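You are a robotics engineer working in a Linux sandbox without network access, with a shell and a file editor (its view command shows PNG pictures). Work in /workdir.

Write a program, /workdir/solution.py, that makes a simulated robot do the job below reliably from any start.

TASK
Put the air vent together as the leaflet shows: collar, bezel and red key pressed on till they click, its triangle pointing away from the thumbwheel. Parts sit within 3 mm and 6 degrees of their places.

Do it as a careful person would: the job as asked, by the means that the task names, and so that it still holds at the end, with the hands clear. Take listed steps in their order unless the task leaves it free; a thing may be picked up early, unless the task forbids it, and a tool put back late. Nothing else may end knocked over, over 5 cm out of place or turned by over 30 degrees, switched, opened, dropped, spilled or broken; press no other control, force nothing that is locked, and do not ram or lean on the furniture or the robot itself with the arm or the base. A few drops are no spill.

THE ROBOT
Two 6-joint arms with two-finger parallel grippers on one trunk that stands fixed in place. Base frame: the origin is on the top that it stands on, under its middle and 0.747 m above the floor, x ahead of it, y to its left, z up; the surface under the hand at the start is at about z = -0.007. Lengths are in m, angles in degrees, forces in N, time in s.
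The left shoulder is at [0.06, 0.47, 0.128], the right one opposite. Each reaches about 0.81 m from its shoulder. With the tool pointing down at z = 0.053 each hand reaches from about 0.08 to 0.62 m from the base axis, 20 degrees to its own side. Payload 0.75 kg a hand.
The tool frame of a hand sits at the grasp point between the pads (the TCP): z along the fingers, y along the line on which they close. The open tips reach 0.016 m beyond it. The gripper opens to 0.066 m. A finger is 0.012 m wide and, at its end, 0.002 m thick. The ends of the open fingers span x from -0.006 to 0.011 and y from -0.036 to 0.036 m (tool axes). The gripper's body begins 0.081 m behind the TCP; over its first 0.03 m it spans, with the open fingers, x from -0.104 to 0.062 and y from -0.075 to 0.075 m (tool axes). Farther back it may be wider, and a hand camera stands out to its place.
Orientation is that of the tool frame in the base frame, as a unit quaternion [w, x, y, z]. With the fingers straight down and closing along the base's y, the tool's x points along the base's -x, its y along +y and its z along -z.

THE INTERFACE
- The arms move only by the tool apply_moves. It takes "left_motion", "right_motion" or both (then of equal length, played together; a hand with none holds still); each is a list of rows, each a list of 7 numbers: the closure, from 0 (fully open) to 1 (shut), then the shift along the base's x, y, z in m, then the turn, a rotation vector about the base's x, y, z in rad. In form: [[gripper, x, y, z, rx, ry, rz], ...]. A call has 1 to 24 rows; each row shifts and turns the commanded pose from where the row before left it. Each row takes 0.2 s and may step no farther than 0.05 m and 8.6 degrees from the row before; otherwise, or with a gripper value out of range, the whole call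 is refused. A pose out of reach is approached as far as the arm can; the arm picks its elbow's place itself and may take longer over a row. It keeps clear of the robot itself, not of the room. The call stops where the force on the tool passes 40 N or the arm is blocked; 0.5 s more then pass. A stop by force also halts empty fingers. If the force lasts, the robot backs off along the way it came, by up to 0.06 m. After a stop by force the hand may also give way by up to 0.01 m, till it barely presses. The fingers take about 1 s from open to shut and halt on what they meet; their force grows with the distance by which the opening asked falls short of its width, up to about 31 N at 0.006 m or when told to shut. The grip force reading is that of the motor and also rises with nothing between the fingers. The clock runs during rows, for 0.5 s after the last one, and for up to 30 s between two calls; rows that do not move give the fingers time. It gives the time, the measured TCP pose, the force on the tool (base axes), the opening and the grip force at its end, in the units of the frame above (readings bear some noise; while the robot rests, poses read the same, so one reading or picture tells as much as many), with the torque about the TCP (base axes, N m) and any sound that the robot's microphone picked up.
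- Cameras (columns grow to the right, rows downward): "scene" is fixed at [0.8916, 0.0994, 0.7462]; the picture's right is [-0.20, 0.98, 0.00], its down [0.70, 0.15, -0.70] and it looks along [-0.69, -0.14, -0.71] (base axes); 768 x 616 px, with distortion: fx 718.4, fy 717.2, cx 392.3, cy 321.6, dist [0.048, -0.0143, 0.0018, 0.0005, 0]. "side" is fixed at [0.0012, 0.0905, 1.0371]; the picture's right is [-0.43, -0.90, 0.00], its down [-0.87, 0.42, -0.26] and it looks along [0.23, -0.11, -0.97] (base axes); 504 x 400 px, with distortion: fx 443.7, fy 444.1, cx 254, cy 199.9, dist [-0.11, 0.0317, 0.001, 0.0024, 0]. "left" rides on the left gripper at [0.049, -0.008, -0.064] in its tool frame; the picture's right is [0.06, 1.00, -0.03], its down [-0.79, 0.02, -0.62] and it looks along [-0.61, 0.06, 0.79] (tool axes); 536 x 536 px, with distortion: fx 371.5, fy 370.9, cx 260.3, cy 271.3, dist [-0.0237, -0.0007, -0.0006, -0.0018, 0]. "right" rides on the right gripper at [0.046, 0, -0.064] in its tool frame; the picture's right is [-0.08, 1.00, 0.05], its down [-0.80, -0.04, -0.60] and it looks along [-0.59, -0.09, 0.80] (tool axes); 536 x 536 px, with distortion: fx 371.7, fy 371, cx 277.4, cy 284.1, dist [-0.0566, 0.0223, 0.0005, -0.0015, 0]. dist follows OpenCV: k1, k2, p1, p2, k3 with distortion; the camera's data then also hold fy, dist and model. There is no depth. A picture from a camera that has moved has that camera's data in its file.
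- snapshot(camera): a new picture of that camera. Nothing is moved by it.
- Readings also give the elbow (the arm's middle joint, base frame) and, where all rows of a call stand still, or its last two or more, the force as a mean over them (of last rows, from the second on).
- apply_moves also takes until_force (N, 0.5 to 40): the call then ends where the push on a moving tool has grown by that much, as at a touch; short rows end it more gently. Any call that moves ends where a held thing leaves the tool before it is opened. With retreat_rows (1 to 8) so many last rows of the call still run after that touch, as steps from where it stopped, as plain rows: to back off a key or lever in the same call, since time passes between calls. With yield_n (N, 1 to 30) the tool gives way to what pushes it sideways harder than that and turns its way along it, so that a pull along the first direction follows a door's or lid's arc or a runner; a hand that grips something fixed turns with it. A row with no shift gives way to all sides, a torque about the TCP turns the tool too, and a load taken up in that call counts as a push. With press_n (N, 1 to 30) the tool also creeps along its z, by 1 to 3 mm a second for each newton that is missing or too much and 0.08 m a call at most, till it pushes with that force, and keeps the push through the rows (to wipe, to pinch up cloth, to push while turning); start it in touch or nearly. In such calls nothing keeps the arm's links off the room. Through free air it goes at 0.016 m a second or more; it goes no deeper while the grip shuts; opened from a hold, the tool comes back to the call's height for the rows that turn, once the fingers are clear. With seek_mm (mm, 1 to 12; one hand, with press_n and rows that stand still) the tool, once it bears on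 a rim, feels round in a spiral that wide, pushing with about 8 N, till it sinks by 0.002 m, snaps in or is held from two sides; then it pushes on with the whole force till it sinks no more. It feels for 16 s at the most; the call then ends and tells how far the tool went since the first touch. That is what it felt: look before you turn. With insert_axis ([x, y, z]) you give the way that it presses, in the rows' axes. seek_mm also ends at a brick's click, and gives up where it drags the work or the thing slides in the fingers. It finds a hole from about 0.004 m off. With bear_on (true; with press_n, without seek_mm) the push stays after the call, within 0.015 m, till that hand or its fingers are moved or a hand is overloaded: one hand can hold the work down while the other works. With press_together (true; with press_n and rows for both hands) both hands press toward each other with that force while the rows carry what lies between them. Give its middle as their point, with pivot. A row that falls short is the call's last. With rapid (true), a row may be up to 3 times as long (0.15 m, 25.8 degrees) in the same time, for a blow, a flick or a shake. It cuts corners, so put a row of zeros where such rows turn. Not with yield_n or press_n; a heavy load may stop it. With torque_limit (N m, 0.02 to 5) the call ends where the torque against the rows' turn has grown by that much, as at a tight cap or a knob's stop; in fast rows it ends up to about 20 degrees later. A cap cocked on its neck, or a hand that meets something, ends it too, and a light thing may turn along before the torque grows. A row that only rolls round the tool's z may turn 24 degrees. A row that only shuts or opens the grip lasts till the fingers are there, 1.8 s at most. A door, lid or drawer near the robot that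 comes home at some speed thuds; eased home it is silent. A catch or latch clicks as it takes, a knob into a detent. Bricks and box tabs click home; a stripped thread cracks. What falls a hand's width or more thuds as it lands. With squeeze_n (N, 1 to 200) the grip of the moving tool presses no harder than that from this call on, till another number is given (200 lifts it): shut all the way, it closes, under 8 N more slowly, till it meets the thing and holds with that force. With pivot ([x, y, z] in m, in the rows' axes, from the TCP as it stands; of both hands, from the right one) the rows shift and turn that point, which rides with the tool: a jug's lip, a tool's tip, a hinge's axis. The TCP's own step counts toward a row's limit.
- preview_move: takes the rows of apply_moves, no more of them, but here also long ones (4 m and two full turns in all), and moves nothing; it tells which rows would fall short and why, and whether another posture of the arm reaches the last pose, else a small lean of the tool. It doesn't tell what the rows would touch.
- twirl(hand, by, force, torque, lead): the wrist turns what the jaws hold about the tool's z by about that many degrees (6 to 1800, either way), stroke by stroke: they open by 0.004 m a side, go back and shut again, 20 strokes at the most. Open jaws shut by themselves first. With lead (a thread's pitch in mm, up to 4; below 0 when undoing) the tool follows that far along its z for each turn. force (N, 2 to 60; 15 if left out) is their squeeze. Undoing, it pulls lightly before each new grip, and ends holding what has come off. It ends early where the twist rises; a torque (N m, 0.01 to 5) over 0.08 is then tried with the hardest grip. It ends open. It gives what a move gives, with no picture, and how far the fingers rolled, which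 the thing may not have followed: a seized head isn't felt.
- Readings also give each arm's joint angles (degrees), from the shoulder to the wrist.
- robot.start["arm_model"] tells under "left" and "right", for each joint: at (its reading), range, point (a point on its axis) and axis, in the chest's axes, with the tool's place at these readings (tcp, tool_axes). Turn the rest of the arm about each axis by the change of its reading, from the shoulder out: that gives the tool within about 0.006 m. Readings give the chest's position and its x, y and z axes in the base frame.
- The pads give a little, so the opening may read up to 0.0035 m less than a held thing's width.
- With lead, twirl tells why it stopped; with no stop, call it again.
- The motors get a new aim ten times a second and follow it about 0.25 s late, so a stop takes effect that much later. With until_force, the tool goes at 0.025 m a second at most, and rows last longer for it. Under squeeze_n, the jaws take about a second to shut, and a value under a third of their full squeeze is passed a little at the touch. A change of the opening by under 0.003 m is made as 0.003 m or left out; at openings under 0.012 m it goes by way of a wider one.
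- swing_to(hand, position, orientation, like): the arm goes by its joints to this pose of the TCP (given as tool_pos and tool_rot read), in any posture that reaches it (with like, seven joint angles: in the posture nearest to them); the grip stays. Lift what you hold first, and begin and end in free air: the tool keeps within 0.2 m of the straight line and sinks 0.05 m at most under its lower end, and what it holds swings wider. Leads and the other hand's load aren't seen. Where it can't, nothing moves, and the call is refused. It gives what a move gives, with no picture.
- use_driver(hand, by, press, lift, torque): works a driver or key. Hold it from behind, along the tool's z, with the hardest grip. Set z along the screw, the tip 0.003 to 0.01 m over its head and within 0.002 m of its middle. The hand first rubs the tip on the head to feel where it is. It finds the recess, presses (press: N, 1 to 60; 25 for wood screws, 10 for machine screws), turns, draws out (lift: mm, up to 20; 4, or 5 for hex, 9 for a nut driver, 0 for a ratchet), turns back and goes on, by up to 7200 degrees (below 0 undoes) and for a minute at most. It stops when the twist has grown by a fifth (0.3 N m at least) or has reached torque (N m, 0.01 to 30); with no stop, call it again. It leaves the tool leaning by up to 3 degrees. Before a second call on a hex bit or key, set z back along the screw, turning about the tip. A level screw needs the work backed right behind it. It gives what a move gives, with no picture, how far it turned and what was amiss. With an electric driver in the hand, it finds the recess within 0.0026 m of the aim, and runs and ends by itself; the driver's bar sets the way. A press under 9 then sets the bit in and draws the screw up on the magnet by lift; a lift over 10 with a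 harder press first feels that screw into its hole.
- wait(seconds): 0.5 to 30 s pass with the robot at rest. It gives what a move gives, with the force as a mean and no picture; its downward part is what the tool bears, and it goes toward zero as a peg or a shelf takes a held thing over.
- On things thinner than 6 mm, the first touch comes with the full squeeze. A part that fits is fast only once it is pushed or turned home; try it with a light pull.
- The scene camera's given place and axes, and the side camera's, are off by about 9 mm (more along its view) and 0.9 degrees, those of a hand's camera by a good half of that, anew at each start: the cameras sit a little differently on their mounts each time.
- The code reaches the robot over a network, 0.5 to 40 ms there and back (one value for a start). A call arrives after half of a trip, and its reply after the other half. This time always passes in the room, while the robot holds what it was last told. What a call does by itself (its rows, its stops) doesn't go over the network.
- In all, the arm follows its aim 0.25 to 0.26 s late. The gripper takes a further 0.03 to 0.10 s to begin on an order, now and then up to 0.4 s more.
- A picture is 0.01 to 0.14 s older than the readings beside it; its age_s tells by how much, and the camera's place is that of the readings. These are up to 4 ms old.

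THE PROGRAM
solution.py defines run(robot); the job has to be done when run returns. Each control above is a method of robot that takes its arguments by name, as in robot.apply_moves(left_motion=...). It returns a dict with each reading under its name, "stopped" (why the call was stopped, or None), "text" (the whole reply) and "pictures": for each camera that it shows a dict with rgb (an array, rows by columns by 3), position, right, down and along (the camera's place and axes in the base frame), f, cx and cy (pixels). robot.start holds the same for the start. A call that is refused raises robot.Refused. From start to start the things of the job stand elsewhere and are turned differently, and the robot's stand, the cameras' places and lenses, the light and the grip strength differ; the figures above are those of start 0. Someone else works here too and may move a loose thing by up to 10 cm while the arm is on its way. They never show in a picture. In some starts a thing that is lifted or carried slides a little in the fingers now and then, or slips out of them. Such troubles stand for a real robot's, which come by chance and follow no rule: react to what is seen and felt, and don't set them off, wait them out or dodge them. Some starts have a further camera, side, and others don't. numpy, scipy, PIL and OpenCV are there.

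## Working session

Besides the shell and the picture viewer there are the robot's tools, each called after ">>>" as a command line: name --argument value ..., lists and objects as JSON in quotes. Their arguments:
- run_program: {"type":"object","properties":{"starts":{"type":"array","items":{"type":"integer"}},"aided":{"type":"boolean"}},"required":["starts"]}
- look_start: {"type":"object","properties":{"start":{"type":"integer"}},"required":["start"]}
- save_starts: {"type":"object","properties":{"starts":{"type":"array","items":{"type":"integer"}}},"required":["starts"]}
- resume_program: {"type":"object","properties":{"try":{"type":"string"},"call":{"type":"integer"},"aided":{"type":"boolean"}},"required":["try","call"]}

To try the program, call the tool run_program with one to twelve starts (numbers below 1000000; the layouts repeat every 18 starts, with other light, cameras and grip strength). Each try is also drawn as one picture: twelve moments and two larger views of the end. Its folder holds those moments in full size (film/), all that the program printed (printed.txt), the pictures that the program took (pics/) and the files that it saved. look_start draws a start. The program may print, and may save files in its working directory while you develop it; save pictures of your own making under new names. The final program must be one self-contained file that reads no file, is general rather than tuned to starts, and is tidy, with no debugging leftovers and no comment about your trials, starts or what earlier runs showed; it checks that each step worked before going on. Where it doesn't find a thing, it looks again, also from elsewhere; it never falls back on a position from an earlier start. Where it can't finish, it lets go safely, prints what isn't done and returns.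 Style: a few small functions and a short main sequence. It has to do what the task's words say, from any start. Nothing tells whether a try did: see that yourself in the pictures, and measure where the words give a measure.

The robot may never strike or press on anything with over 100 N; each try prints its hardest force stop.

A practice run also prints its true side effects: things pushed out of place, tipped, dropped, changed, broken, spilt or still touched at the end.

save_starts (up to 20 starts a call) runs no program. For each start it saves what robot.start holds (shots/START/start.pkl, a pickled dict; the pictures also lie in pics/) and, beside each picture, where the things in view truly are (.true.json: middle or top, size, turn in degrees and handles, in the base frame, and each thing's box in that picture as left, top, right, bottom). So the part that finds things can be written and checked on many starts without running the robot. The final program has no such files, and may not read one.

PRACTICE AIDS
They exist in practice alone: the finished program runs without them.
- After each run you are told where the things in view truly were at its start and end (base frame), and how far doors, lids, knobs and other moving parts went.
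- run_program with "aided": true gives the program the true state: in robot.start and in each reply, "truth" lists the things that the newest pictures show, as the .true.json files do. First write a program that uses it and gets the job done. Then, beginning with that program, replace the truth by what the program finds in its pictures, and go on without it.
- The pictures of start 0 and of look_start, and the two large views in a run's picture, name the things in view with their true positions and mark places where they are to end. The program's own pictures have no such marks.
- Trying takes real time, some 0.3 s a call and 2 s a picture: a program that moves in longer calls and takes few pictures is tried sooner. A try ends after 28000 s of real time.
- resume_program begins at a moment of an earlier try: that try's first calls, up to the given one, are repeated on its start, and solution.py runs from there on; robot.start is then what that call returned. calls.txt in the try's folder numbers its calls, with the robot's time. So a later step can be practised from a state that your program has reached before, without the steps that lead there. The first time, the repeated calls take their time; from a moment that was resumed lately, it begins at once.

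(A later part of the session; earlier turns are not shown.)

```bash
cd /workdir && cat src/c_vision.py src/d_kin.py src/e_fingers.py
```

```text
# ---------------------------------------------------------------- fitting shapes to pictures

TO_FEATURES = np.array([[0.5, 0.7], [0.5, -0.7]], np.float32)  # log (red, blue) to brightness and warmth


class View:
    """A picture freed of distortion, with its camera's pose and a mask of the pixels that can be used."""

    def __init__(self, picture):
        self.focal = np.array([picture["f"], picture.get("fy", picture["f"])])
        self.centre = np.array([picture["cx"], picture["cy"]])
        K = np.array([[self.focal[0], 0, self.centre[0]], [0, self.focal[1], self.centre[1]], [0, 0, 1]])
        lens, rgb = np.array(picture.get("dist", np.zeros(5)), float), np.ascontiguousarray(picture["rgb"], np.uint8)
        self.rgb = cv2.undistort(rgb, K, lens)
        filled = cv2.undistort(np.full(rgb.shape[:2], 255, np.uint8), K, lens) // 255
        self.mask = cv2.erode(filled, np.ones((7, 7)), borderValue=0)
        self.pose = pose(1000 * np.array(picture["position"]))
        axes = np.column_stack([picture[k] for k in ("right", "down", "along")])
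        self.pose[:3, :3] = Rotation.from_matrix(axes).as_matrix()
        self.red_blue = cv2.GaussianBlur(np.float32(self.rgb[..., ::2]), (0, 0), 0.7)
        self.step = 2 if self.pose[2, 3] < 500 else 1
        self._slopes, self._maps = None, {}

    def project(self, points):
        """Pixels of points given in the camera's frame."""
        return points[..., :2] / np.maximum(points[..., 2:], 1) * self.focal + self.centre

    def on_level(self, pixel, height):
        ray = self.pose[:3, :3] @ np.r_[(pixel - self.centre) / self.focal, 1]
        return self.pose[:3, 3] + ray * (height - self.pose[2, 3]) / min(ray[2], -1e-3)

    def usable(self, pixels):
        return read(self.mask, pixels[None], cv2.INTER_NEAREST)[0] > 0

    def edge_map(self, way, hue):
        """From 0 to 1, where an edge faces in one of 16 directions with one of 4 kinds of contrast."""
        if self._slopes is None:
            features = np.log(self.red_blue + 15) @ TO_FEATURES
            features = cv2.GaussianBlur(features, (0, 0), 0.5 * self.step)[::self.step, ::self.step]
            mask = self.mask[::self.step, ::self.step, None]
            self._slopes = [cv2.Sobel(features, -1, 1 - k, k) / 8 * mask for k in (0, 1)]
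        if (way, hue) not in self._maps:
            gx, gy = (s @ np.float32([np.cos(hue * np.pi / 4), np.sin(hue * np.pi / 4)]) for s in self._slopes)
            c, s = np.float32([np.cos(way * np.pi / 8), np.sin(way * np.pi / 8)])
            strength = np.clip((c * gx + s * gy - 1.5 * np.abs(c * gy - s * gx) - 0.01) / 0.06, 0, 1)
            self._maps[way, hue] = (cv2.dilate(strength, np.ones((3, 3))) + strength) / 2
        return self._maps[way, hue]


def read(image, pixels, how=cv2.INTER_LINEAR):
    return cv2.remap(image, np.float32(pixels[..., 0]), np.float32(pixels[..., 1]), how)


def outline(view, shape, T, others=None, most=900, whole=False):
    """The shape's edge points that should show when it stands at T, with normals, contrasts and weights."""
    to_camera = inv(view.pose) @ T
    points, along, weights = shape.edges()
    pixels = view.project(apply(to_camera, points))
    keep = np.random.default_rng(0).permutation(np.flatnonzero(view.usable(pixels) | whole))[:2 * most]
    points, pixels, weights = points[keep], pixels[keep], weights[keep]
    run = view.project(apply(to_camera, points + along[keep])) - pixels
    normals = unit(run)[:, ::-1] * [1, -1]
    scene = shape + others.at(inv(T)) if others else shape
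    eye, depth = inv(to_camera)[:3, 3], apply(to_camera, points)[:, 2:]
    aside = np.c_[normals / view.focal * depth, 0 * depth] @ to_camera[:3, :3] * 1.2
    contrast = (scene.cast(eye, points + aside - eye)[1] - scene.cast(eye, points - aside - eye)[1]) @ TO_FEATURES
    keep = (scene.cast(eye, points - eye, 0.1)[0] > 1) & (norm(contrast, axis=1) > 0.25)
    keep &= norm(run, axis=1) * depth[:, 0] / view.focal[0] > 0.35
    return points[keep], normals[keep], unit(contrast[keep]), weights[keep]


def motion(view, T, points):
    """Pixels of a shape's points, and how they move with a shift and a turn of the shape: points by 2 by 6."""
    arms = points @ T[:3, :3].T
    p = apply(inv(view.pose), arms + T[:3, 3])
    by_shift = (np.eye(2, 3) - (p[:, :2] / p[:, 2:])[..., None] * [0, 0, 1]) * (view.focal / p[:, 2:])[..., None]
    by_shift = by_shift @ view.pose[:3, :3].T
    return view.project(p), np.concatenate([by_shift, np.cross(arms[:, None], by_shift)], axis=2)


def nearest_edges(view, pixels, normals, contrasts, width):
    """For each expected edge, the offset along its normal of the likeliest real one, and its clearness (0 to 1)."""
    offsets = np.arange(-int(2 * width) - 3, int(2 * width) + 4)
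    line, side = pixels[:, None] + offsets[:, None] * normals[:, None], normals[:, None, ::-1] * [1.5, -1.5]
    profile = sum(read(view.red_blue, line + k * side) for k in (-1, 0, 1)) / 3
    slope = np.gradient(profile, axis=1) / (profile.mean(1, keepdims=True) + 15)
    slope = (slope @ TO_FEATURES * contrasts[:, None]).sum(2)
    left, mid, right = slope[:, :-2], slope[:, 1:-1], slope[:, 2:]
    peaks = (mid >= left) & (mid > right) & (mid > 0.012) & (read(view.mask, line[:, 1:-1], cv2.INTER_NEAREST) > 0)
    clear = peaks * mid / (np.abs(mid) + 0.03)
    where = offsets[1:-1] + np.clip((right - left) / (4 * mid - 2 * left - 2 * right + 1e-9), -.5, .5)
    best = np.arange(len(pixels)), (clear * np.exp(-0.5 * (where / width) ** 2)).argmax(1)
    return where[best], clear[best]


def shift_scores(view, pixels, normals, contrasts, reach):
    """How well the edges match for each shift of up to reach (columns, rows) cells of the edge maps."""
    hues = np.round(np.arctan2(contrasts[:, 1], contrasts[:, 0]) * 4 / np.pi).astype(int) % 8
    ways = (np.round(np.arctan2(normals[:, 1], normals[:, 0]) * 8 / np.pi).astype(int) + 8 * (hues // 4)) % 16
    total = np.zeros((2 * reach[1] + 1, 2 * reach[0] + 1), np.float32)
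    corners = (np.round(pixels / view.step).astype(int) - reach).tolist()
    for (x, y), way, hue in zip(corners, ways.tolist(), (hues % 4).tolist()):
        patch = view.edge_map(way, hue)[max(y, 0):max(y + len(total), 0), max(x, 0):max(x + len(total[0]), 0)]
        top, left = max(-y, 0), max(-x, 0)
        total[top:top + patch.shape[0], left:left + patch.shape[1]] += patch
    return total / max(len(pixels), 1)


def doubt(shift, turn, axes=np.eye(4)):
    """The covariance of a pose from its likely errors along and about these axes (mm, degrees)."""
    root = np.kron(np.eye(2), axes[:3, :3]) * np.r_[np.ones(3) * shift, np.radians(np.ones(3) * turn)]
    return root @ root.T


def rough_fits(view, shape, guess, spread, others, count):
    """The poses within the spread at which the shape's edges match best."""
    points, normals, contrasts, _ = outline(view, shape, guess, others, 250)
    if len(points) < 12:
        return []
    pixels, J = motion(view, guess, points)
    root = np.linalg.cholesky(spread)
    _, sizes, modes = np.linalg.svd(((J - J.mean(0)) @ root).reshape(-1, 6) / len(points) ** .5, full_matrices=False)
    cell = max(1.5 * view.step, np.prod(sizes[:3] + 1) ** (1 / 3) / 1.5)
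    grid = np.array(list(itertools.product(*[np.arange(-int(3 * s / cell), int(3 * s / cell) + 1) * cell / s
                                             for s in sizes])))
    reach = np.minimum(3 * norm(J.mean(0) @ root, axis=1) / view.step + 1, 70).astype(int)
    tries = []
    for amounts in grid[np.argsort(norm(grid, axis=1))[:min((norm(grid, axis=1) < 3).sum(), 300)]]:
        bent = motion(view, moved(guess, root @ modes.T @ amounts), points)[0]
        bent += pixels.mean(0) - bent.mean(0)
        _, score, _, peak = cv2.minMaxLoc(shift_scores(view, bent, normals, contrasts, reach))
        tries.append((score, bent + (peak - reach) * view.step))
    poses = []
    for _, wanted in sorted(tries, key=lambda t: -t[0])[:count]:
        T = guess
        for _ in range(3):
            pixels, J = motion(view, T, points)
            J, miss = J.reshape(-1, 6) / 8, (wanted - pixels).ravel() / 8
            T = moved(T, np.linalg.solve(J.T @ J + inv(spread), J.T @ miss + inv(spread) @ gap(T, guess)))
        poses.append(T)
    return poses


Fit = collections.namedtuple("Fit", "pose score count")  # score: the share of the edge points that were found


def polish(views, shape, T, guess, spread, others=None):
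    """Draws the shape's edges onto those of the pictures."""
    prior = inv(spread)
    for widths in ((3, 3, 2, 2), (1.5, 1.5, 1.2, 1.2)):
        outlines = [(view, *outline(view, shape, T, others)) for view in views]
        outlines = [o for o in outlines if len(o[1]) > 10]
        if not outlines:
            return Fit(guess, 0.0, 0)
        for width in widths:
            A, b, found, count = prior.copy(), prior @ gap(T, guess), 0, 0
            for view, points, normals, contrasts, weights in outlines:
                pixels, J = motion(view, T, points)
                miss, clear = nearest_edges(view, pixels, normals, contrasts, width)
                J = (J * normals[..., None]).sum(1)
                weighted = J.T * weights * clear / (1 + (miss / width) ** 2) ** 2 / 3
                A, b, count = A + weighted @ J, b + weighted @ miss, count + weights.sum()
                found += weights @ (np.minimum(2 * clear, 1) * np.exp(-0.5 * (miss / (0.4 + 0.5 * view.step)) ** 2))
            T = moved(T, np.linalg.solve(A, b))
    return Fit(T, found / count, count)


def fit(views, shape, guess, spread, others=None, count=2):
    """Finds a shape near a guess. Others is what else stands in the pictures, in the base frame."""
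    starts = [guess] + [T for view in views for T in rough_fits(view, shape, guess, spread, others, count)]
    return max((polish(views, shape, T, guess, spread, others) for T in starts), key=lambda f: f.score)


def sweep(view, shape, height, yaws, cell=130):
    """Tries a shape all over a picture, standing at this height. Gives the likeliest poses with rough scores."""
    found, reach = [], np.full(2, cell // 2 // view.step + 1)
    for pixel in itertools.product(*(np.arange(cell / 2, n - 20, cell) for n in view.mask.shape[::-1])):
        spot = view.on_level(pixel, height)
        if not (-100 < spot[0] < 750 and abs(spot[1]) < 650):
            continue
        for yaw in yaws:
            points, normals, contrasts, _ = outline(view, shape, pose(spot, yaw), most=120, whole=True)
            pixels = view.project(apply(inv(view.pose) @ pose(spot, yaw), points))
            _, score, _, peak = cv2.minMaxLoc(shift_scores(view, pixels, normals, contrasts, reach))
            found.append((score, view, pose(view.on_level(pixel + (peak - reach) * view.step, height), yaw)))
    return sorted(found, key=lambda f: -f[0])[:4]

# ---------------------------------------------------------------- an arm's joints

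DOWN = pose(pitch=180)


class Chain:
    """The six joints of an arm (rad), after the robot's own arm model."""

    def __init__(self, start, side):
        model = start["arm_model"][side]
        self.used = [i for i, axis in enumerate(model["axis"]) if any(axis)]
        chest = pose(1000 * np.array(start["chest position"]))
        self.axes = unit(np.array(model["axis"])[self.used])
        self.points = apply(chest, 1000 * np.array(model["point"])[self.used])
        self.rest, self.ranges = (np.radians(model[key])[self.used] for key in ("at", "range"))
        self.tool = chest @ pose(1000 * np.array(model["tcp"]))
        self.tool[:3, :3] = Rotation.from_matrix(np.transpose(model["tool_axes"])).as_matrix()
        T, J, (_, shoulder, elbow, _, wrist, _) = self.forward(np.zeros(6))
        self.lengths = norm(np.diff([shoulder, elbow, wrist, T[:3, 3]], axis=0), axis=1)
        self.crook, self.senses = np.arcsin(unit(elbow - shoulder)[0]), np.sign(J[3:].sum(0))

    def forward(self, joints):
        """The tool's pose, how it moves with each joint, and where the joints are."""
        T, points, axes = np.eye(4), [], []
        turns = Rotation.from_rotvec(self.axes * (joints - self.rest)[:, None]).as_matrix()
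        for point, axis, turn in zip(self.points, self.axes, turns):
            points.append(apply(T, point))
            axes.append(T[:3, :3] @ axis)
            T[:3, 3] += T[:3, :3] @ (point - turn @ point)
            T[:3, :3] = T[:3, :3] @ turn
        T, points, axes = T @ self.tool, np.array(points), np.array(axes)
        return T, np.c_[np.cross(axes, T[:3, 3] - points), axes].T, points

    def inverse(self, T):
        """The joints that put the tool at T with the elbow up. Out of reach, the elbow comes out stretched."""
        upper, fore, hand = self.lengths
        x, y, z = T[:3, 3] - hand * T[:3, 2] - self.points[1]
        waist, slope, span = np.arctan2(y, x), np.arctan2(np.hypot(x, y), z), norm([x, y, z])
        a, b = (np.arccos(min((m * m + span * span - n * n) / (2 * m * span), 1))
                for m, n in ((upper, fore), (fore, upper)))
        wrist = Rotation.from_euler("ZY", [waist, slope + b]).inv() * Rotation.from_matrix(T[:3, :3])
        return np.r_[waist, slope - a - self.crook, a + b + self.crook, wrist.as_euler("ZYZ")] * self.senses

# ---------------------------------------------------------------- the robot's own shape

TIP = pose((3.3, 0, 16))  # between the fingertips, in the tool's frame
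GRIPPER = (box((-35, 40), 75, (-111, -81), "black") + box((-104, 62), 25, (-135, -78), "black")
           + box(35, 35, (-220, -111), "black") + box((40, 62), 12, (-78, -56), "black"))
ROBOT = (drum(23, 46, 8, "black").at(pose((0, 0, 22), pitch=90)) + box(28, 36, (45, 100), "black")
         + box((-60, 20), 22, (100, 600), "black")
         + union((box((-142, 162), 102, (-10, 10), "black") + box((-110, 122), 62, (0, 150), "black"))
                 .at(pose((0, y, 0))) for y in (-470, 470)))


def finger(side, width, back):
    """The corners of a finger's section, this far behind its tip, in the tool's frame."""
    tip = np.array([(x, y, 16) for x in (-1.7, 8.3) for y in (0, 1.5)])
    root = np.array([(x, y, -24) for x in (-16, 16) for y in (3.9, 19.4)])
    return (tip + (root - tip) * back / 40 + [0, width / 2, 0]) * [1, side, 1]


def hide_fingers(view, tool, width):
    for side in (-1, 1):
        corners = apply(inv(view.pose) @ tool, np.r_[finger(side, width, 0), finger(side, width, 80)])
        if corners[:4, 2].min() > 30:
            hull = cv2.convexHull(np.int32(view.project(corners)))
            cv2.fillConvexPoly(view.mask, hull, 0)
            cv2.polylines(view.mask, [hull], True, 0, 7)


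def fit_mount(view, mount, width):
    """The camera's pose in the tool's frame, from the outline of the dark fingers."""
    T, prior = view.pose @ inv(mount), inv(doubt(2, 0.1))
    for search in (10, 8, 5, 3, 2, 1.5, 1.5):
        points, normals = [], []
        for side in (-1, 1):
            corners = np.r_[finger(side, width, 0), finger(side, width, 30)]
            pixels = motion(view, T, corners)[0]
            hull = cv2.convexHull(np.float32(pixels), returnPoints=False)[:, 0]
            for a, b in zip(hull, np.roll(hull, -1)):
                n = int(norm(pixels[b] - pixels[a]) / 2) * (min(a, b) < 4)
                points += list(np.linspace(corners[a], corners[b], n))
                normals += [unit(pixels[b] - pixels[a])[::-1] * [1, -1]] * n
        (pixels, J), normals = motion(view, T, np.array(points)), np.array(normals)
        miss, clear = nearest_edges(view, pixels, normals, np.tile([1.0, 0], (len(points), 1)), search)
        J = (J * normals[..., None]).sum(1)
        weighted = J.T * clear / (1 + (miss / search) ** 2) ** 2 / 3
        T = moved(T, np.linalg.solve(weighted @ J + prior, weighted @ miss + prior @ gap(T, view.pose @ inv(mount))))
    return Fit(inv(T) @ view.pose, np.mean((np.abs(miss) < 1.5) & (clear > 0.3)), len(points))
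```

```bash
cd /workdir && cat src/f_arm.py src/g_bench.py
```

```text
# ---------------------------------------------------------------- moving an arm

class Trouble(Exception):
    """A step did not work."""


class Arm:
    """One arm. Its pose is the tool's true one, as far as the offsets of the joints' readings are known.

    A joint hangs off its aim by its sag, and follows the aim only after some play; both are learnt as it moves.
    """

    def __init__(self, robot, side):
        self.robot, self.side, self.chain = robot, side, Chain(robot.start, side)
        self.offsets, self.drift, self.closure = np.zeros(6), np.zeros(6), 0.0
        self.play = np.radians([0.15, 0.7, 0.43, 0.15, 0.2, 0.15])
        self.mount = inv(self.take_in(robot.start)) @ View(robot.start["pictures"][side]).pose
        self.aim = self.joints + self.sag(self.joints)

    @property
    def pose(self):
        return self.chain.forward(self.joints + self.offsets)[0]

    def sag(self, joints):
        reach = norm((self.chain.forward(joints)[2][4] - self.chain.points[1])[:2])
        return np.radians([0, -0.0028 * (reach - 250), -0.45, 0, -0.1, 0]) + self.drift

    def take_in(self, reply):
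        T = pose(1000 * np.array(reply[self.side + "_tool_pos"]))
        T[:3, :3] = Rotation.from_quat(np.roll(reply[self.side + "_tool_rot"], -1)).as_matrix()
        self.joints, self.width = self.chain.inverse(T), 1000 * reply[self.side + "_gripper_width"]
        self.lift = reply[self.side + "_force"][2]
        return T

    def send(self, aims, **options):
        rows = []
        for aim in aims:
            step = gap(self.chain.forward(self.aim)[0], self.chain.forward(aim)[0])
            n = int(max(norm(step[:3]) / 35, norm(step[3:]) / 0.14)) + 1
            rows += [[self.closure, *(step[:3] / n / 1000), *(step[3:] / n)]] * n
            self.aim = aim
        for first in range(0, len(rows), 24):
            reply = self.robot.apply_moves(**{self.side + "_motion": rows[first:first + 24]}, **options)
            self.take_in(reply)
            if reply["stopped"] or "out of reach" in reply["text"]:
                self.aim = self.joints.copy()
                raise Trouble(f"the {self.side} arm stopped: {reply['stopped'] or 'out of reach'}")
        return reply

    def follow(self, path):
        """Goes through a list of true joint angles."""
        self.drift *= 0.5
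        aims = [joints - self.offsets + self.sag(joints) for joints in path]
        aims[-1] += self.play * np.clip((path[-1] - path[-2]) / 0.01, -1, 1)
        self.send(aims[1:] + aims[-1:])

    def nudge(self, target):
        """One short move toward a pose. The smallest corrections are left to the wrist, which sticks least."""
        T, J, _ = self.chain.forward(self.joints + self.offsets)
        step = self.chain.inverse(target) - self.chain.inverse(T)
        free = np.abs(step) > np.radians([0.1, 0.15, 0.15, -1, -1, 0.2])
        J[3:] *= 40
        step[free], step[~free] = np.linalg.lstsq(J[:, free], J @ step, rcond=None)[0], 0
        way, goal = np.sign(step) * (np.abs(step) > np.radians(0.07)), self.joints + step
        self.send([goal + self.sag(goal) + way * self.play])
        self.drift = np.clip(self.drift + 0.4 * (goal - self.joints), -0.025, 0.025)
        if self.lift > 11:
            self.drift[1:3] = 0

    def glide(self, target, within=0.6):
        """Goes straight to a pose nearby in short steps, and corrects till it is there."""
        start, step = self.pose, gap(self.pose, target)
        for share in np.linspace(0, 1, int(max(norm(step[:3]) / 6, norm(step[3:]) / 0.1)) + 2)[1:-1]:
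            self.nudge(moved(start, share * step))
        for _ in range(7):
            if norm(gap(self.pose, target) * [1, 1, 0.6, 30, 30, 50]) < within:
                break
            self.nudge(target)

    def relax(self):
        """Stops pushing on whatever the hand has met."""
        self.drift *= 0.5
        self.send([self.joints + self.sag(self.joints)])

    def open_to(self, width):
        self.closure = float(np.clip(1 - width / 66, 0, 1))
        self.send([self.aim] * 2)


# ---------------------------------------------------------------- what is known about the bench

class Thing:
    """A thing on the table, on another thing or in a hand."""

    def __init__(self, kind, scale, place=np.eye(4), base=None):
        self.kind, self.shape, self.place, self.base = kind, SHAPES[kind].scaled(scale), stretched(place, scale), base

    @property
    def pose(self):
        return self.base.pose @ self.place if self.base else self.place

    def put(self, T, base=None):
        self.place, self.base = inv(base.pose) @ T if base else T, base


class Bench:
    """The arms and the things, with the size of the parts and the height of the table at this start."""

    def __init__(self, robot):
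        self.robot, self.arms = robot, [Arm(robot, "left"), Arm(robot, "right")]
        self.scale, self.table, self.things, self.housing, self.cameras = 1.0, 0.0, [], None, {}

    def other(self, arm):
        return self.arms[arm is self.arms[0]]

    def loaded(self, thing):
        """The shape of a thing with all that it bears."""
        load = [t.shape.at(t.place) for t in self.things if t.base is thing]
        return union([thing.shape] + load) if load else thing.shape

    def around(self, thing):
        """The shape of everything else near a thing."""
        return union(t.shape.at(t.pose) for t in self.things
                     if thing not in (t, t.base) and apart(t.pose, thing.pose)[0] < 250)

    def picture(self, camera):
        view = View(self.robot.snapshot(camera=camera)["pictures"][camera])
        view.camera, view.pose = camera, self.cameras.get(camera, view.pose)
        for arm in self.arms:
            hide_fingers(view, arm.pose, arm.width)
        return view

    def look(self, arm):
        self.cameras[arm.side] = arm.pose @ arm.mount
        return self.picture(arm.side)

    def aligned(self, views):
        """Those pictures that show the vent, with their cameras' poses corrected on it."""
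        vent, good = self.housing, []
        for view in views:
            spread = doubt(2.5, 0.5) if view.camera in self.cameras else doubt(18, 0.9)
            found = fit([view], self.loaded(vent), vent.pose, spread, self.around(vent))
            if found.score > 0.5:
                view.pose = self.cameras[view.camera] = vent.pose @ inv(found.pose) @ view.pose
                good.append(view)
        return good

    def update(self, thing, views, spread, least=0.55):
        """Refits a thing near where it is thought to be, and tells whether it is there."""
        found = fit(views, self.loaded(thing), thing.pose, spread, self.around(thing))
        if found.score > least:
            thing.put(found.pose, thing.base)
        return found.score > least

    def obstacles(self, *ignored):
        return (union(t.shape.at(t.pose) for t in self.things if t not in ignored and t.base not in self.arms)
                + ROBOT + box(900, 900, (-50, self.table), "table"))

    def travel(self, arm, target):
        """Lifts the hand, swings it over clear of everything, and lowers it to the target."""
        blocks = self.obstacles() + GRIPPER.at(self.other(arm).pose)
        points = np.vstack([GRIPPER.edges()[0][::6], TIP[:3, 3]]
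                           + [apply(t.place, t.shape.edges()[0][::8]) for t in self.things if t.base is arm])
        rise, fall = (climb(arm, T, self.table + 150) for T in (arm.pose, target))
        tucked = [np.r_[ends[-1][0], np.radians([-10, 105, 0, 85]), ends[-1][5]] for ends in (rise, fall)]
        ways = [spaced([rise[-1], *via, fall[-1]]) for via in ([], [np.mean(tucked, axis=0)], tucked)]
        way = max(ways, key=lambda w: min(25, *(blocks.distance(apply(arm.chain.forward(q)[0], points)).min() for q in w)))
        arm.follow(rise + way[1:-1] + fall[::-1])

    def park(self, arm):
        if apart(arm.pose, perch(arm, 26, 220))[0] > 30:
            self.travel(arm, perch(arm, 26, 220))


def reaches(arm, T, bend=27):
    """Whether the arm can put the tool there with its elbow bent by this much and room left in every joint."""
    joints = arm.chain.inverse(T)
    return (np.all(joints[[2, 4]] > np.radians([bend, 15]))
            and np.all((joints > arm.chain.ranges[:, 0] + 0.08) & (joints < arm.chain.ranges[:, 1] - 0.08)))


def climb(arm, T, height):
    """The joints on the way straight up from a pose, to this height or as far as the arm gets."""
    poses = [raised(T, by) for by in np.arange(0, max(height - T[2, 3], 1), 20)]
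    return [arm.chain.inverse(P) for P in poses[:1] + list(itertools.takewhile(lambda P: reaches(arm, P), poses[1:]))]


def spaced(path):
    return path[:1] + [q for a, b in zip(path, path[1:]) for q in np.linspace(a, b, int(np.abs(b - a).max() / .13) + 2)[1:]]


def perch(arm, turn, out, height=280, pitch=15):
    """A pose high over the table, turned this far inward about the arm's shoulder."""
    return pose((*arm.chain.points[1][:2], 0), turn * arm.chain.senses[0]) @ pose((out, 0, height), 0, pitch) @ DOWN


def vantage(arm, spot, distance, yaw=0, pitch=0, lean=0):
    """A pose from which the hand's camera sees a spot; the angles count from the arm's own line to it."""
    bearing = np.degrees(np.arctan2(*(spot - arm.chain.points[1])[1::-1]))
    return (pose(spot, bearing, -lean) @ pose(yaw=yaw, pitch=pitch) @ DOWN
            @ pose(distance * np.array([0.45, 0, -0.89]) - arm.mount[:3, 3]))


def first_free(bench, arm, poses):
    """The first of these poses that the arm reaches, well clear of everything, or None."""
    blocks, points = bench.obstacles(), np.vstack([GRIPPER.edges()[0][::6], finger(1, 66, 0), finger(-1, 66, 0)])
    return next((T for T in poses if reaches(arm, T, 40) and blocks.distance(apply(T, points)).min() > 35), None)
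```

```bash
cd /workdir && cat src/h_find.py src/i_work.py
```

```text
# ---------------------------------------------------------------- finding the things, and calibrating

OVERVIEWS = ((92, 250), (70, 260), (48, 250), (26, 220))
CLOSER_VIEWS = ((80, 130, 230, 30), (35, 130, 230, 30), (84, 350, 190, 15), (98, 300, 190, 15), (62, 420, 220, 12),
                (44, 400, 220, 12), (22, 380, 260, 12), (112, 220))


def survey(bench, perches):
    """Pictures of the table from both hands."""
    views = []
    for arm in bench.arms:
        bench.park(bench.other(arm))
        arm.closure = 0.0
        for numbers in perches:
            bench.travel(arm, perch(arm, *numbers))
            views.append((arm, arm.joints, bench.look(arm)))
    return views


def posed(shots):
    for arm, joints, view in shots:
        view.pose = arm.chain.forward(joints + arm.offsets)[0] @ arm.mount
    return [view for _, _, view in shots]


def fixed_views(bench):
    """Pictures from the room's cameras, whose poses are corrected on the housing once that is known."""
    for arm in bench.arms:
        bench.park(arm)
    views = [bench.picture(name) for name in ("scene", "side") if name in bench.robot.start["pictures"]]
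    return bench.aligned(views) if bench.housing else views


def search(views, shape, height, spread, yaws):
    """The pose of a shape that these pictures bear out best, or None."""
    hints = sorted((hint for view in views for hint in sweep(view, shape, height, yaws)[:2]), key=lambda h: -h[0])
    best, most = None, 0
    for _, view, T in hints[:7]:
        found = fit([view], shape, T, spread, count=1)
        turned = [found.pose @ pose(yaw=by) for by in (90, 180, 270) if len(yaws) > 20]
        found = max([found] + [polish([view], shape, T, T, spread) for T in turned], key=lambda f: f.score)
        if found.score > 0.68:
            checks = [polish([v], shape, found.pose, found.pose, doubt(2, 0.5)) for v in views]
            support = sum(f.count * max(f.score - 0.55, 0) ** 2 for f in checks)
            best, most = (found.pose, support) if support > most else (best, most)
    return best


def calibrate(bench, housing):
    """Looks at the housing from all round, to learn the joints' offsets, the cameras' mounts and the parts' size."""
    mounts, sightings = [arm.mount for arm in bench.arms], []
    given = np.r_[np.zeros(24), housing[:2, 3], 0, yaw_of(housing), 1]
    loose = np.r_[np.tile([.02, .01, .01, .05, .03, .05, 5, 5, 5, .006, .006, .006], 2), 30, 30, 8, 3, .05]

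    def misses(x):
        seen = [gap(bench.arms[k].chain.forward(joints + x[12 * k:][:6])[0] @ moved(mounts[k], x[12 * k + 6:][:6])
                    @ stretched(sight, x[28]), pose(x[24:27], x[27])) for k, joints, sight in sightings]
        return np.r_[np.ravel(np.array(seen) * [2, 2, 2, 300, 300, 300]), (x - given) / loose]

    def adopt(x):
        x = least_squares(misses, x, x_scale=loose, loss="soft_l1", ftol=1e-4).x
        for k, arm in enumerate(bench.arms):
            arm.offsets, arm.mount = x[12 * k:][:6], moved(mounts[k], x[12 * k + 6:][:6])
        return x

    x = given.copy()
    for k, arm in enumerate(bench.arms):
        bench.park(bench.other(arm))
        views = []
        for angles in ((0, -12), (0, 15), (-70, 25), (-140, 35), (-90, -10), (90, -10), (140, 35), (70, 25)):
            T = first_free(bench, arm, (vantage(arm, x[24:27] + [0, 0, 18], distance, *angles, lean)
                                        for distance in (225, 280) for lean in range(0, 45, 5)))
            if T is None:
                continue
            bench.travel(arm, T)
            view, spread = bench.look(arm), doubt(15, 3) if len(views) < 4 else doubt(6, 1.5)
            found = fit([view], SHAPES["housing"].scaled(x[28]), pose(x[24:27], x[27]), spread)
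            if found.score > 0.68:
                views.append(view)
                sightings.append((k, arm.joints, stretched(inv(view.pose) @ found.pose, 1 / x[28])))
                x = adopt(x)
        if len(views) < 4:
            raise Trouble("the housing was not seen well enough to calibrate on")
        for view in views:
            view.mask[:] = 1
        found = max((fit_mount(view, arm.mount, arm.width) for view in views), key=lambda f: f.score)
        if found.score > 0.7:
            given[12 * k + 6:][:3], loose[12 * k + 6:][:3] = gap(mounts[k], found.pose)[:3], 0.1
            x = adopt(x)
    bench.scale, bench.table = x[28], x[26] - 8 * x[28]
    bench.housing = Thing("housing", bench.scale)
    bench.housing.put(pose(x[24:27], x[27]))
    bench.things.append(bench.housing)


def locate(bench, thing, views=None):
    """Finds a thing that stands on the table: in the given pictures or, failing that, in new ones from elsewhere."""
    height = bench.table + bench.scale * {"thumbwheel": 17, "housing": 8}.get(thing.kind, 0)
    spread = doubt((6, 6, 2), (0.5, 0.5, 4)) if bench.housing else doubt(15, 3)
    yaws = range(-130, -45, 6) if thing.kind == "leaflet" else range(0, 360 if thing.kind in ONE_WAY else 180, 9)
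    for look in (lambda: views or posed(survey(bench, OVERVIEWS)), lambda: posed(survey(bench, CLOSER_VIEWS)),
                 lambda: fixed_views(bench)):
        found = search(look(), bench.loaded(thing), height, spread, yaws)
        if found is not None:
            return thing.put(found)
    raise Trouble(f"the {thing.kind} was not found")


def unevenness(views, T):
    """How much the brightness changes along the middle of a slat; only a tab makes it do so."""
    points = np.array([(x, y, z) for y in (-3, 0, 3) for z in (9, 12, 15) for x in range(-24, 25, 3)])
    changes = []
    for view in views:
        pixels = view.project(apply(inv(view.pose) @ T, points))
        if view.usable(pixels).all():
            changes.append(np.abs(np.diff(np.log(read(view.red_blue, pixels.reshape(9, -1, 2)).sum(2) + 30))).mean())
    return np.mean(changes or [0])


def take_stock(bench):
    """Finds the housing, calibrates on it, and finds everything else."""
    shots, housing = survey(bench, OVERVIEWS), Thing("housing", 1)
    locate(bench, housing, posed(shots))
    calibrate(bench, housing.pose)
    views = posed(shots)
    for kind in ("leaflet", "vane stand", "slat stand", "collar", "bezel", "key", "thumbwheel"):
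        thing = Thing(kind, 1 if kind == "leaflet" else bench.scale, pose((0, 0, -500)))
        bench.things += [thing] + [Thing(kind.split()[0], bench.scale, pose((0, y, 28 - PIN_DEPTH)), thing)
                                   for y in {"vane stand": VANE_RACK, "slat stand": SLAT_RACK}.get(kind, ())]
        locate(bench, thing, views)
    slat = max((t for t in bench.things if t.kind == "slat"), key=lambda t: unevenness(views, t.pose))
    slat.kind, slat.shape = "tabbed slat", SHAPES["tabbed slat"].scaled(bench.scale)
    fixed_views(bench)


# ---------------------------------------------------------------- planning a move

# Where the fingertips may go on a part: a point, the turn of the closing line from the part's y, and the width there.
GRIPS = {
    "vane": [((0, 0, -1), 0, 3.2)],
    "slat": [((x, 0, 0), 0, 4) for x in (0, -24, 24)],
    "tabbed slat": [((0, 0, 6), 0, 8)],
    "collar": [((8, y, 21), 0, 5) for y in (-38.5, 38.5)],
    "thumbwheel": [((0, 0, 6.5), 90, 12)],
    "bezel": [((18, y, 8.8), 0, 5) for y in (-38.5, 38.5)],
    "key": [((0, 0, 4), 0, 21), ((0, 0, 4), 90, 24)],
}
# The poses, counted from its seat, through which a part goes in. The fits are closer than the arms are steady, so one
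# end or corner goes in first and is laid against its wall, which then guides the rest.
HOOK = [pose((4, 4, 21), 0, 2.7, -5), pose((4, 4, 9), 0, 2.7, -5), pose((-3, -4, 9), 0, 2.7, -5), pose((-3, -4, 2)),
        pose((0, 0, 2))]
DIP = [pose((0, 0, 34), 0, 7), pose((3.5, 0, 17), 0, 7), pose((3, 0, 9)), pose((2.5, 0, 1))]
GATES = {
    "vane": [pose((0, 0, 26), 20), pose((0, 0, 11), 20), pose((2, 0, 10)), pose((2, 0, 0.7))],
    "slat": DIP, "tabbed slat": DIP, "collar": HOOK, "bezel": HOOK,
    "thumbwheel": [pose((0, 0, 25)), pose((0, 0, 14), 0, 14), pose((3, 0, 6.5), 0, 14), pose((2, 0, 1)),
                   pose((0, 0, 0.7))],
    "key": [pose((2, 2, 14), 0, 12, -12), pose((2, 2, 5), 0, 12, -12), pose((-2, -3, 5), 0, 12, -12),
            pose((-2, -3, 1.5)), pose((0, 0, 1.5))],
}
# The tool's pose is given in the part's frame, and so is the half turn by which it goes in the other way round.
Move = collections.namedtuple("Move", "cost arm tool width turn")


def strain(arm, T, width, blocks):
    """How awkward it is to have the hand there; infinite where it can't be done."""
    if not reaches(arm, T):
        return np.inf
    fingers = np.vstack([finger(side, width + 4, back) for side in (-1, 1) for back in (0, 5, 10, 18, 28, 40, 55)])
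    near, far = (blocks.distance(apply(T, points)).min() for points in (fingers, GRIPPER.edges()[0][::6]))
    if near < 0.2 or far < 6:
        return np.inf
    joints = np.degrees(arm.chain.inverse(T))
    return max(3 - near, 0) / 2 + max(30 - far, 0) / 8 + max(55 - joints[2], 0) / 12 + max(abs(joints[5]) - 140, 0) / 15


def best_move(bench, part, start, gates):
    """The easiest way for one hand to take a part from a pose through a list of others."""
    blocks, best = bench.obstacles(part), Move(np.inf, None, None, 0, None)
    turns = [pose(yaw=by) for by in ((0,) if part.kind in ONE_WAY else (0, 180))]
    for pitch, arm, (point, yaw, width), flip, turn in itertools.product(
            (0, 12, -12, 24, -24, 36, -36), bench.arms, GRIPS[part.kind], (0, 180), turns):
        tool = pose(np.array(point) * bench.scale + [0, 0, abs(pitch) / 24], yaw + flip, pitch) @ DOWN @ inv(TIP)
        cost = abs(pitch) / 20 + (pitch < 0) * 0.2
        for poses in ([T @ turn for T in gates + [raised(gates[0], 20)]], [start, raised(start, 35)]):
            if cost < best.cost:
                cost += max(strain(arm, T @ tool, width * bench.scale, blocks) for T in poses)
        if cost < best.cost:
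            best = Move(cost, arm, tool, width * bench.scale, turn)
    return best
```

```bash
cd /workdir && cat src/j_handle.py ex/dbg.py ex/e3.py
```

```text
# ---------------------------------------------------------------- handling a part

def sight(bench, arm, part, shift, turn):
    """Refits a part on the table, or the thing that bears it, in a picture from this hand."""
    if not bench.update(part.base or part, [bench.look(arm)], doubt((shift, shift, 1.5), (0.4, 0.4, turn)), 0.45):
        raise Trouble(f"the {part.kind} is not where it was")


def pick(bench, part, move):
    arm = move.arm
    bench.park(bench.other(arm))
    arm.closure = 1 - (move.width + 11) / 66
    bench.travel(arm, raised(part.pose @ move.tool, 35))
    sight(bench, arm, part, 6, 3)
    arm.glide(raised(part.pose @ move.tool, 18), 1.5)
    arm.glide(part.pose @ move.tool)
    held = inv(arm.pose) @ part.pose
    arm.open_to(0)
    if abs(arm.width + 1.5 - move.width) > 3:
        raise Trouble(f"the fingers did not close on the {part.kind}")
    slide = to_step(held @ move.tool) * [1, 0, 1, 0, 1, 0]
    part.put(arm.pose @ from_step(slide) @ inv(move.tool) @ move.turn, arm)
    arm.glide(raised(arm.pose, 24), 3)


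def watch(bench, part, loose):
    """Refits the part in the hand, in pictures from both hands and from the room."""
    arm = part.base
    views = [bench.look(arm)] + bench.aligned([bench.look(bench.other(arm)), bench.picture("scene")])
    if not bench.update(part, views, loose ** 2 * doubt((1, 0.3, 1), (1, 2.5, 0.5), arm.pose), 0.25):
        raise Trouble(f"the {part.kind} is not in the hand")


def place(bench, part, gates):
    arm, other = part.base, bench.other(part.base)
    bench.travel(arm, raised(gates[0], 10) @ inv(part.place))
    other.closure = 0.0
    bench.travel(other, first_free(bench, other, (vantage(other, gates[0][:3, 3], 310, 0, pitch) for pitch in (-28, -20, -12))))
    watch(bench, part, 2)
    for gate in gates:
        arm.glide(gate @ inv(part.place), 0.8)
    watch(bench, part, 1)


# ---- debugging
import pickle, time, sys
np.set_printoptions(precision=1,suppress=True,linewidth=200)
DBG=dict(fits=[],moves=[],nudges={},states={},n=0,truth={})
class Spy:
    def __init__(s,r): s.r=r; s.start=r.start; s.Refused=r.Refused; DBG['start']=r.start
    def __getattr__(s,name):
        def call(**k):
            o=getattr(s.r,name)(**k); DBG['n']+=1
            t=o.get('truth') or []
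            if t: DBG['truth'][DBG['n']]=t['things'] if isinstance(t,dict) else t
            if name!='snapshot': DBG['moves'].append((DBG['n'],name,k,{a:b for a,b in o.items() if a not in('pictures','truth')}))
            return o
        return call
_pic=Bench.picture
def picture(self,cam):
    v=_pic(self,cam); v.n=DBG['n']; return v
Bench.picture=picture
_nudge=Arm.nudge
def nudge(self,target):
    T0=self.pose; _nudge(self,target); DBG['nudges'][DBG['n']]=(T0,target,self.pose,self.drift.copy())
Arm.nudge=nudge
_fit=fit
def fit(views,shape,guess,spread,others=None,count=2):
    f=_fit(views,shape,guess,spread,others,count)
    if sys._getframe(1).f_code.co_name!='search':
        DBG['fits'].append(dict(n=DBG['n'],views=[(getattr(v,'n',0),v.pose.copy(),np.packbits(v.mask)) for v in views],shape=shape.boxes,guess=guess,spread=spread,others=others.boxes if others else None,fit=tuple(f),kind=getattr(sys._getframe(1).f_locals.get('thing'),'kind','')))
    return f
fit_=fit
def dump(): 
    import gzip; pickle.dump(DBG,gzip.open('dbg.pkl.gz','wb',1))
def true_near(kind,T):
    t=DBG['truth'][max(DBG['truth'])] if DBG['truth'] else []
    t=[x for x in t if kind.split()[-1] in x['name'] and 'stand' not in x['name']]
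    if t:
        x=min(t,key=lambda x:norm(1000*np.array(x['centre'])-T[:3,3])); return x['centre'],x['yaw'],x['tilt']
def save_state(b):
    r=b.robot
    for o in [b]+b.arms: o.robot=None
    idx=lambda t: None if t is None else ('arm',b.arms.index(t)) if t in b.arms else ('thing',b.things.index(t))
    DBG['states'][DBG['n']]=pickle.dumps(dict(arms=[{k:v for k,v in a.__dict__.items() if k not in('robot','chain')} for a in b.arms],things=[({k:v for k,v in t.__dict__.items() if k not in('base','shape')},t.shape.boxes,idx(t.base)) for t in b.things],bench={k:v for k,v in b.__dict__.items() if k not in('robot','arms','things','housing')}))
    for o in [b]+b.arms: o.robot=r
def load_state(b,blob):
    S=pickle.loads(blob); b.__dict__.update(S['bench']); b.things=[Thing(d['kind'],1) for d,_,_ in S['things']]; b.housing=b.things[0]
    for a,d in zip(b.arms,S['arms']): a.__dict__.update(d)
    for t,(d,boxes,i) in zip(b.things,S['things']): t.__dict__.update(d); t.shape=Shape(boxes); t.base=i and (b.arms if i[0]=='arm' else b.things)[i[1]]

STIFF=np.array([43,265,227,10,37,10.])*1000
def press(bench,part,seat):
    spot={'collar':(53.5,0,36),'bezel':(54,0,14),'key':(0,0,13)}[part.kind]
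    blocks=bench.obstacles(part); T=seat@pose(np.array(spot)*bench.scale)
    c,arm,T=min(((abs(p)/20+strain(a,raised(P,20),0,blocks),a,P) for a in bench.arms for yaw in (0,180) for p in (0,12,24) for P in [T@pose(yaw=yaw,pitch=p)@DOWN@inv(TIP)]),key=lambda m:m[0])
    bench.park(bench.other(arm)); bench.travel(arm,raised(T,20)); arm.open_to(0); arm.glide(raised(T,8)); arm.glide(raised(T,2),1.5)
    rest=arm.joints+arm.sag(arm.joints); J=arm.chain.forward(arm.joints+arm.offsets)[1]; out=[]
    for F in range(4,34,4):
        r=arm.send([rest-J[2]*F/STIFF]*3)
        out.append('%d:%.1f/%.0f'%(F,gap(T,arm.pose)[2],arm.lift)+r.get('heard',''))
        if r.get('heard') or norm(r[arm.side+'_force'])>33: break
    print('  press',part.kind,*out,gap(T,arm.pose)[:2])
    arm.send([rest]*2); arm.glide(raised(arm.pose,12),3)
def run(robot):
    b=Bench(Spy(robot)); t0=time.time()
    try:
        take_stock(b); print('stock',round(time.time()-t0),DBG['n'],round(b.scale,3))
        jobs=[('vane',pose((x,0,32.8),90)) for x in VANE_SLOTS[1:3]]+[('collar',pose((0,0,30))),('tabbed slat',pose((-17,-9,62.8)))]+[('slat',pose((-17,y,62.8))) for y in (-27,)]+[('thumbwheel',pose((73,-14,62.8))),('bezel',pose((0,0,60))),('key',pose((73,22,74)))]
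        for kind,seat in jobs:
            save_state(b)
            p=next(t for t in b.things if t.kind==kind and t.base is not b.housing)
            seat=b.housing.pose@stretched(seat,b.scale); gates=[seat@stretched(g,b.scale) for g in GATES[kind]]
            m=best_move(b,p,p.pose,gates); arm=m.arm
            if arm is None: raise Trouble('no grasp '+kind)
            pick(b,p,m); save_state(b)
            for k in range(3):
                place(b,p,gates); e=to_step(inv(seat)@p.pose)*[1,1,1,57,57,57]; print(kind,DBG['n'],e,arm.lift)
                if e[2]<3.3: break
                arm.glide(raised(arm.pose,18),3)
            arm.relax(); arm.open_to(arm.width+10); p.put(seat,b.housing); arm.glide(raised(arm.pose,18),3); b.look(b.other(arm))
            if kind in ONE_WAY: save_state(b); press(b,p,seat)
        fixed_views(b)
    except Trouble as e: print('TROUBLE',DBG['n'],e)
    finally: dump(); print(round(time.time()-t0))
```

```bash
cd /workdir && cat dev.py sf.py lg.py heard.py t_plan.py mont.py; ls runs; ls runs/012_start79 | head -30
```

```text
import os
os.environ['OMP_NUM_THREADS']=os.environ['OPENBLAS_NUM_THREADS']='1'
import json, glob, pickle, time, sys
for _f in sorted(glob.glob('/workdir/src/[a-y]_*.py')): exec(compile(open(_f).read(),_f,'exec'))
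from mont import mont
np.set_printoptions(precision=2,suppress=True,linewidth=200)
def load(path):
    d=json.load(open(path[:-4]+'.json')); d['rgb']=cv2.imread(path)[:,:,::-1].copy(); return d
def draw(view,items,z=2,gamma=0.7,text='',crop=False):
    im=(255*(view.rgb[:,:,::-1]/255)**gamma).astype(np.uint8)
    im[view.mask==0]=im[view.mask==0]*0.7+[0,40,0]
    im=cv2.resize(im,None,fx=z,fy=z,interpolation=cv2.INTER_CUBIC); allp=[]
    for k,it in enumerate(items):
        p,n,c,_=outline(view,*it,most=3000)
        if len(p)==0: continue
        px=motion(view,it[1],p)[0]; m,cl=nearest_edges(view,px,n,c,1.2); allp.append(px)
        for q,nn,mm,cc in zip(px,n,m,cl):
            q=(q+.5)*z-.5; t=np.array([nn[1],-nn[0]])*1.5
            cv2.line(im,tuple(np.int32((q-t)*16)),tuple(np.int32((q+t)*16)),[(0,255,0),(255,255,0),(0,255,255)][k%3] if abs(mm)<1.5 and cc>0.25 else (0,0,255),1,cv2.LINE_AA,4)
    if crop and allp:
        a=np.vstack(allp); lo=np.maximum(a.min(0)-15,0)*z; hi=(a.max(0)+15)*z; im=im[int(lo[1]):int(hi[1]),int(lo[0]):int(hi[0])].copy()
    if view.step==2: im=cv2.rotate(im,cv2.ROTATE_180)
    cv2.putText(im,text,(3,16),0,0.55,(0,255,255),1)
    return im
SV=[0,1,2,4,7,9,11,12,13,15,16,17]
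NM={'vent housing':'housing','vent collar':'collar','vent bezel':'bezel','hazard key':'key'}
def truth(s,d=None):
    T={}
    for k in (s%18,s%18+18):
        for f in glob.glob(f'/workdir/shots/{k}/pics/*.true.json'):
            for t in json.load(open(f))['things']: T[t['name']]=t
    if d: T.update(d['TRU'])
    sc=T['vent collar']['size'][0]*1000/185.6; tz=T['vent collar']['foot_top_z'][0]*1000
    out={NM.get(n,n):pose((t['centre'][0]*1000,t['centre'][1]*1000,tz+sc*{'vent housing':8,'thumbwheel':17,'tabbed slat':24.8}.get(n,0)),t['yaw']) for n,t in T.items()}
    return out,sc,tz
def sv(s): return pickle.load(open(f'/workdir/data/sv/{s}.pkl','rb'))
def calviews(s):
    d=sv(s); x,S=pickle.load(open('/workdir/data/cal.pkl','rb'))[s]; V=[]
    for p in d['P']:
        v=View(p['pic']); v.tag=p['tag']
        if p['tag']!='fixed':
            k=('left','right').index(p['side']); m=moved(p['mount'],x[12*k+6:][:6]); tl=Chain(d['start'],p['side']).forward(p['joints']+x[12*k:][:6])[0]; v.pose=tl@m; hide_fingers(v,tl,p['width'])
        V.append(v)
    return (V,*truth(s,d))
def wire(v,shape,z=1,im=None,col=(0,255,0)):
    if im is None: im=cv2.resize((255*(v.rgb[:,:,::-1]/255)**.6).astype(np.uint8),None,fx=z,fy=z,interpolation=cv2.INTER_CUBIC)
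    for B,h,_ in shape.boxes:
        c=np.array(list(itertools.product((-1,1),repeat=3))); P=apply(inv(v.pose)@B,c*h); p=(v.project(P)+.5)*z-.5
        for i in range(8):
            for j in range(i):
                if np.abs(c[i]-c[j]).sum()==2 and min(P[i,2],P[j,2])>20: cv2.line(im,tuple(np.int32(p[i]*16)),tuple(np.int32(p[j]*16)),col,1,cv2.LINE_AA,4)
    return im
# usage: sf.py RUN [fit indices]  -> lists fits or draws them to v/f.png
from dev import *
import gzip
def rundir(r): return sorted(glob.glob(f'/workdir/runs/{r}*'))[0] if not os.path.isdir(f'/workdir/runs/{r}') else f'/workdir/runs/{r}'
def dbg(r): return pickle.load(gzip.open(rundir(r)+'/dbg.pkl.gz'))
def picfile(r,n):
    calls=[int(l.split()[0]) for l in open(rundir(r)+'/calls.txt') if 'snapshot' in l]
    fs=sorted(glob.glob(f'{rundir(r)}/pics/*.png'),key=lambda f:int(os.path.basename(f).split('_')[0]))
    return fs[len(fs)-len(calls)+calls.index(n)]
def views_of(r,f):
    out=[]
    for n,P,m in f['views']:
        v=View(load(picfile(r,n))); v.pose=P; v.mask=np.unpackbits(m)[:v.mask.size].reshape(v.mask.shape); out.append(v)
    return out
if __name__=='__main__':
    r=sys.argv[1]; D=dbg(r)
    if len(sys.argv)==2:
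        for i,f in enumerate(D['fits']): print(i,f['n'],[v[0] for v in f['views']],f['kind'],'%.2f %d'%f['fit'][1:],gap(f['guess'],f['fit'][0])*[1,1,1,57,57,57])
    else:
        ims=[]
        for i in map(int,sys.argv[2:]):
            f=D['fits'][i]
            for v in views_of(r,f):
                ims.append(draw(v,[(Shape(f['shape']),f['fit'][0],Shape(f['others']) if f['others'] else None)],z=float(os.environ.get('Z',1.5)),text=f"{i} {f['kind']} {f['fit'][1]:.2f}",crop=bool(os.environ.get('CROP'))))
        mont(ims,'v/f.png',int(os.environ.get('C',2)))
def state(r,n,D=None):
    D=D or dbg(r)
    class R: start=D['start']
    src=open('/workdir/ex/dbg.py').read(); exec(src[src.index('def load_state'):],globals())
    b=Bench(R); load_state(b,D['states'][max(k for k in D['states'] if k<=n)]); return b
# lg.py RUN from to [name filter]: move log and truth
from sf import *
r=sys.argv[1]; D=dbg(r); a,b=int(sys.argv[2]),int(sys.argv[3]); M={m[0]:m for m in D['moves']}
for n in range(a,b+1):
    if n in M:
        _,name,k,o=M[n]
        for s in ('left','right'):
            if s+'_motion' in k:
                rows=np.array(k[s+'_motion']); print(n,s[0],len(rows),np.round(rows[:,1:].sum(0)*[1000,1000,1000,57,57,57],1),np.array(o[s+'_tool_pos'])*1000,o[s+'_force'],round(o[s+'_gripper_width']*1000,1),o.get('heard',''),(o['stopped'] or '')[:60])
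    elif n in D['truth'] and len(sys.argv)>4:
        print(n,[(t['name'],t['centre'],t['yaw'],t['tilt'],t['foot_top_z']) for t in D['truth'][n] if any(w in t['name'] for w in sys.argv[4:])])
from sf import *
for d in sorted(glob.glob(f'runs/{sys.argv[1]}*')):
    D=dbg(os.path.basename(d)); print(d,[(m[0],m[3]['heard']) for m in D['moves'] if 'heard' in m[3]],list(D['states']))
from dev import *
class Rb: pass
def world(s):
    Rb.start=pickle.load(open(f'shots/{s}/start.pkl','rb')); b=Bench(Rb); TR,sc,tz=truth(s,sv(s) if s in SV else None); b.scale,b.table=sc,tz
    for n,T in TR.items():
        if n in SHAPES and 'slat'!=n[-4:]:
            t=Thing(n,1 if n=='leaflet' else sc); t.put(T@pose((0,-95,0)) if n=='leaflet' else T); b.things.append(t)
            b.things+=[Thing(n.split()[0],sc,pose((0,y,24.8)),t) for y in {"vane stand": VANE_RACK, "slat stand": SLAT_RACK}.get(n,())]
    return b,TR
SEATS=dict(vane=[pose((x,0,32.8),90) for x in VANE_SLOTS],slat=[pose((-17,y,62.8)) for y in SLAT_SLOTS],collar=[pose((0,0,30))],bezel=[pose((0,0,60))],thumbwheel=[pose((73,-14,62.8))],key=[pose((73,22,74))])
if __name__=='__main__':
  for s in SV:
    b,TR=world(s); out=[]; t0=time.time()
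    for k,S in SEATS.items():
        o=k[:3]
        for p,T in zip([t for t in b.things if t.kind==k],S):
            g=best_move(b,p,p.pose,[TR['housing']@stretched(T@G,b.scale) for G in GATES[k]]); o+=f" {g.arm.side[0]}{-np.degrees(np.arcsin(-g.tool[2,0])):.0f}:{g.cost:.1f}" if g.arm else ' --'
        out.append(o)
    print(s,' | '.join(out),round(time.time()-t0,1))
import cv2, numpy as np, sys
def mont(files,out,cols=3,scale=1.0,rot=False,gamma=1.0):
    ims=[cv2.imread(f) if isinstance(f,str) else f for f in files]
    if rot: ims=[cv2.rotate(i,cv2.ROTATE_180) for i in ims]
    if gamma!=1: ims=[(255*(i/255.)**gamma).astype(np.uint8) for i in ims]
    ims=[cv2.resize(i,None,fx=scale,fy=scale,interpolation=cv2.INTER_CUBIC if scale>1 else cv2.INTER_AREA) for i in ims]
    H=max(i.shape[0] for i in ims); W=max(i.shape[1] for i in ims)
    rows=(len(ims)+cols-1)//cols
    M=np.zeros((H*rows,W*cols,3),np.uint8)
    for k,i in enumerate(ims):
        M[k//cols*H:k//cols*H+i.shape[0],k%cols*W:k%cols*W+i.shape[1]]=i
        if isinstance(files[k],str): cv2.putText(M,files[k].split('/')[-1][:-4],(k%cols*W+3,k//cols*H+14),0,0.5,(0,255,255),1)
    cv2.imwrite(out,M)
if __name__=='__main__':
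    import argparse
    a=argparse.ArgumentParser(); a.add_argument('files',nargs='+'); a.add_argument('-o',default='v/m.png'); a.add_argument('-c',type=int,default=3); a.add_argument('-s',type=float,default=1); a.add_argument('-r',action='store_true'); a.add_argument('-g',type=float,default=1)
    a=a.parse_args(); mont(a.files,a.o,a.c,a.s,a.r,a.g)
003_start0
004_start6
006_start6
007_start6
008_start2
008_start7
009_start0
009_start1
009_start11
009_start12
009_start13
009_start15
009_start16
009_start17
009_start4
009_start9
010_start0
011_start0
011_start2
011_start4
011_start7
012_start120
012_start139
012_start159
012_start18
012_start37
012_start58
012_start79
012_start99
calls.txt
dbg.pkl.gz
film
film.png
pics
printed.txt
solution.py
```

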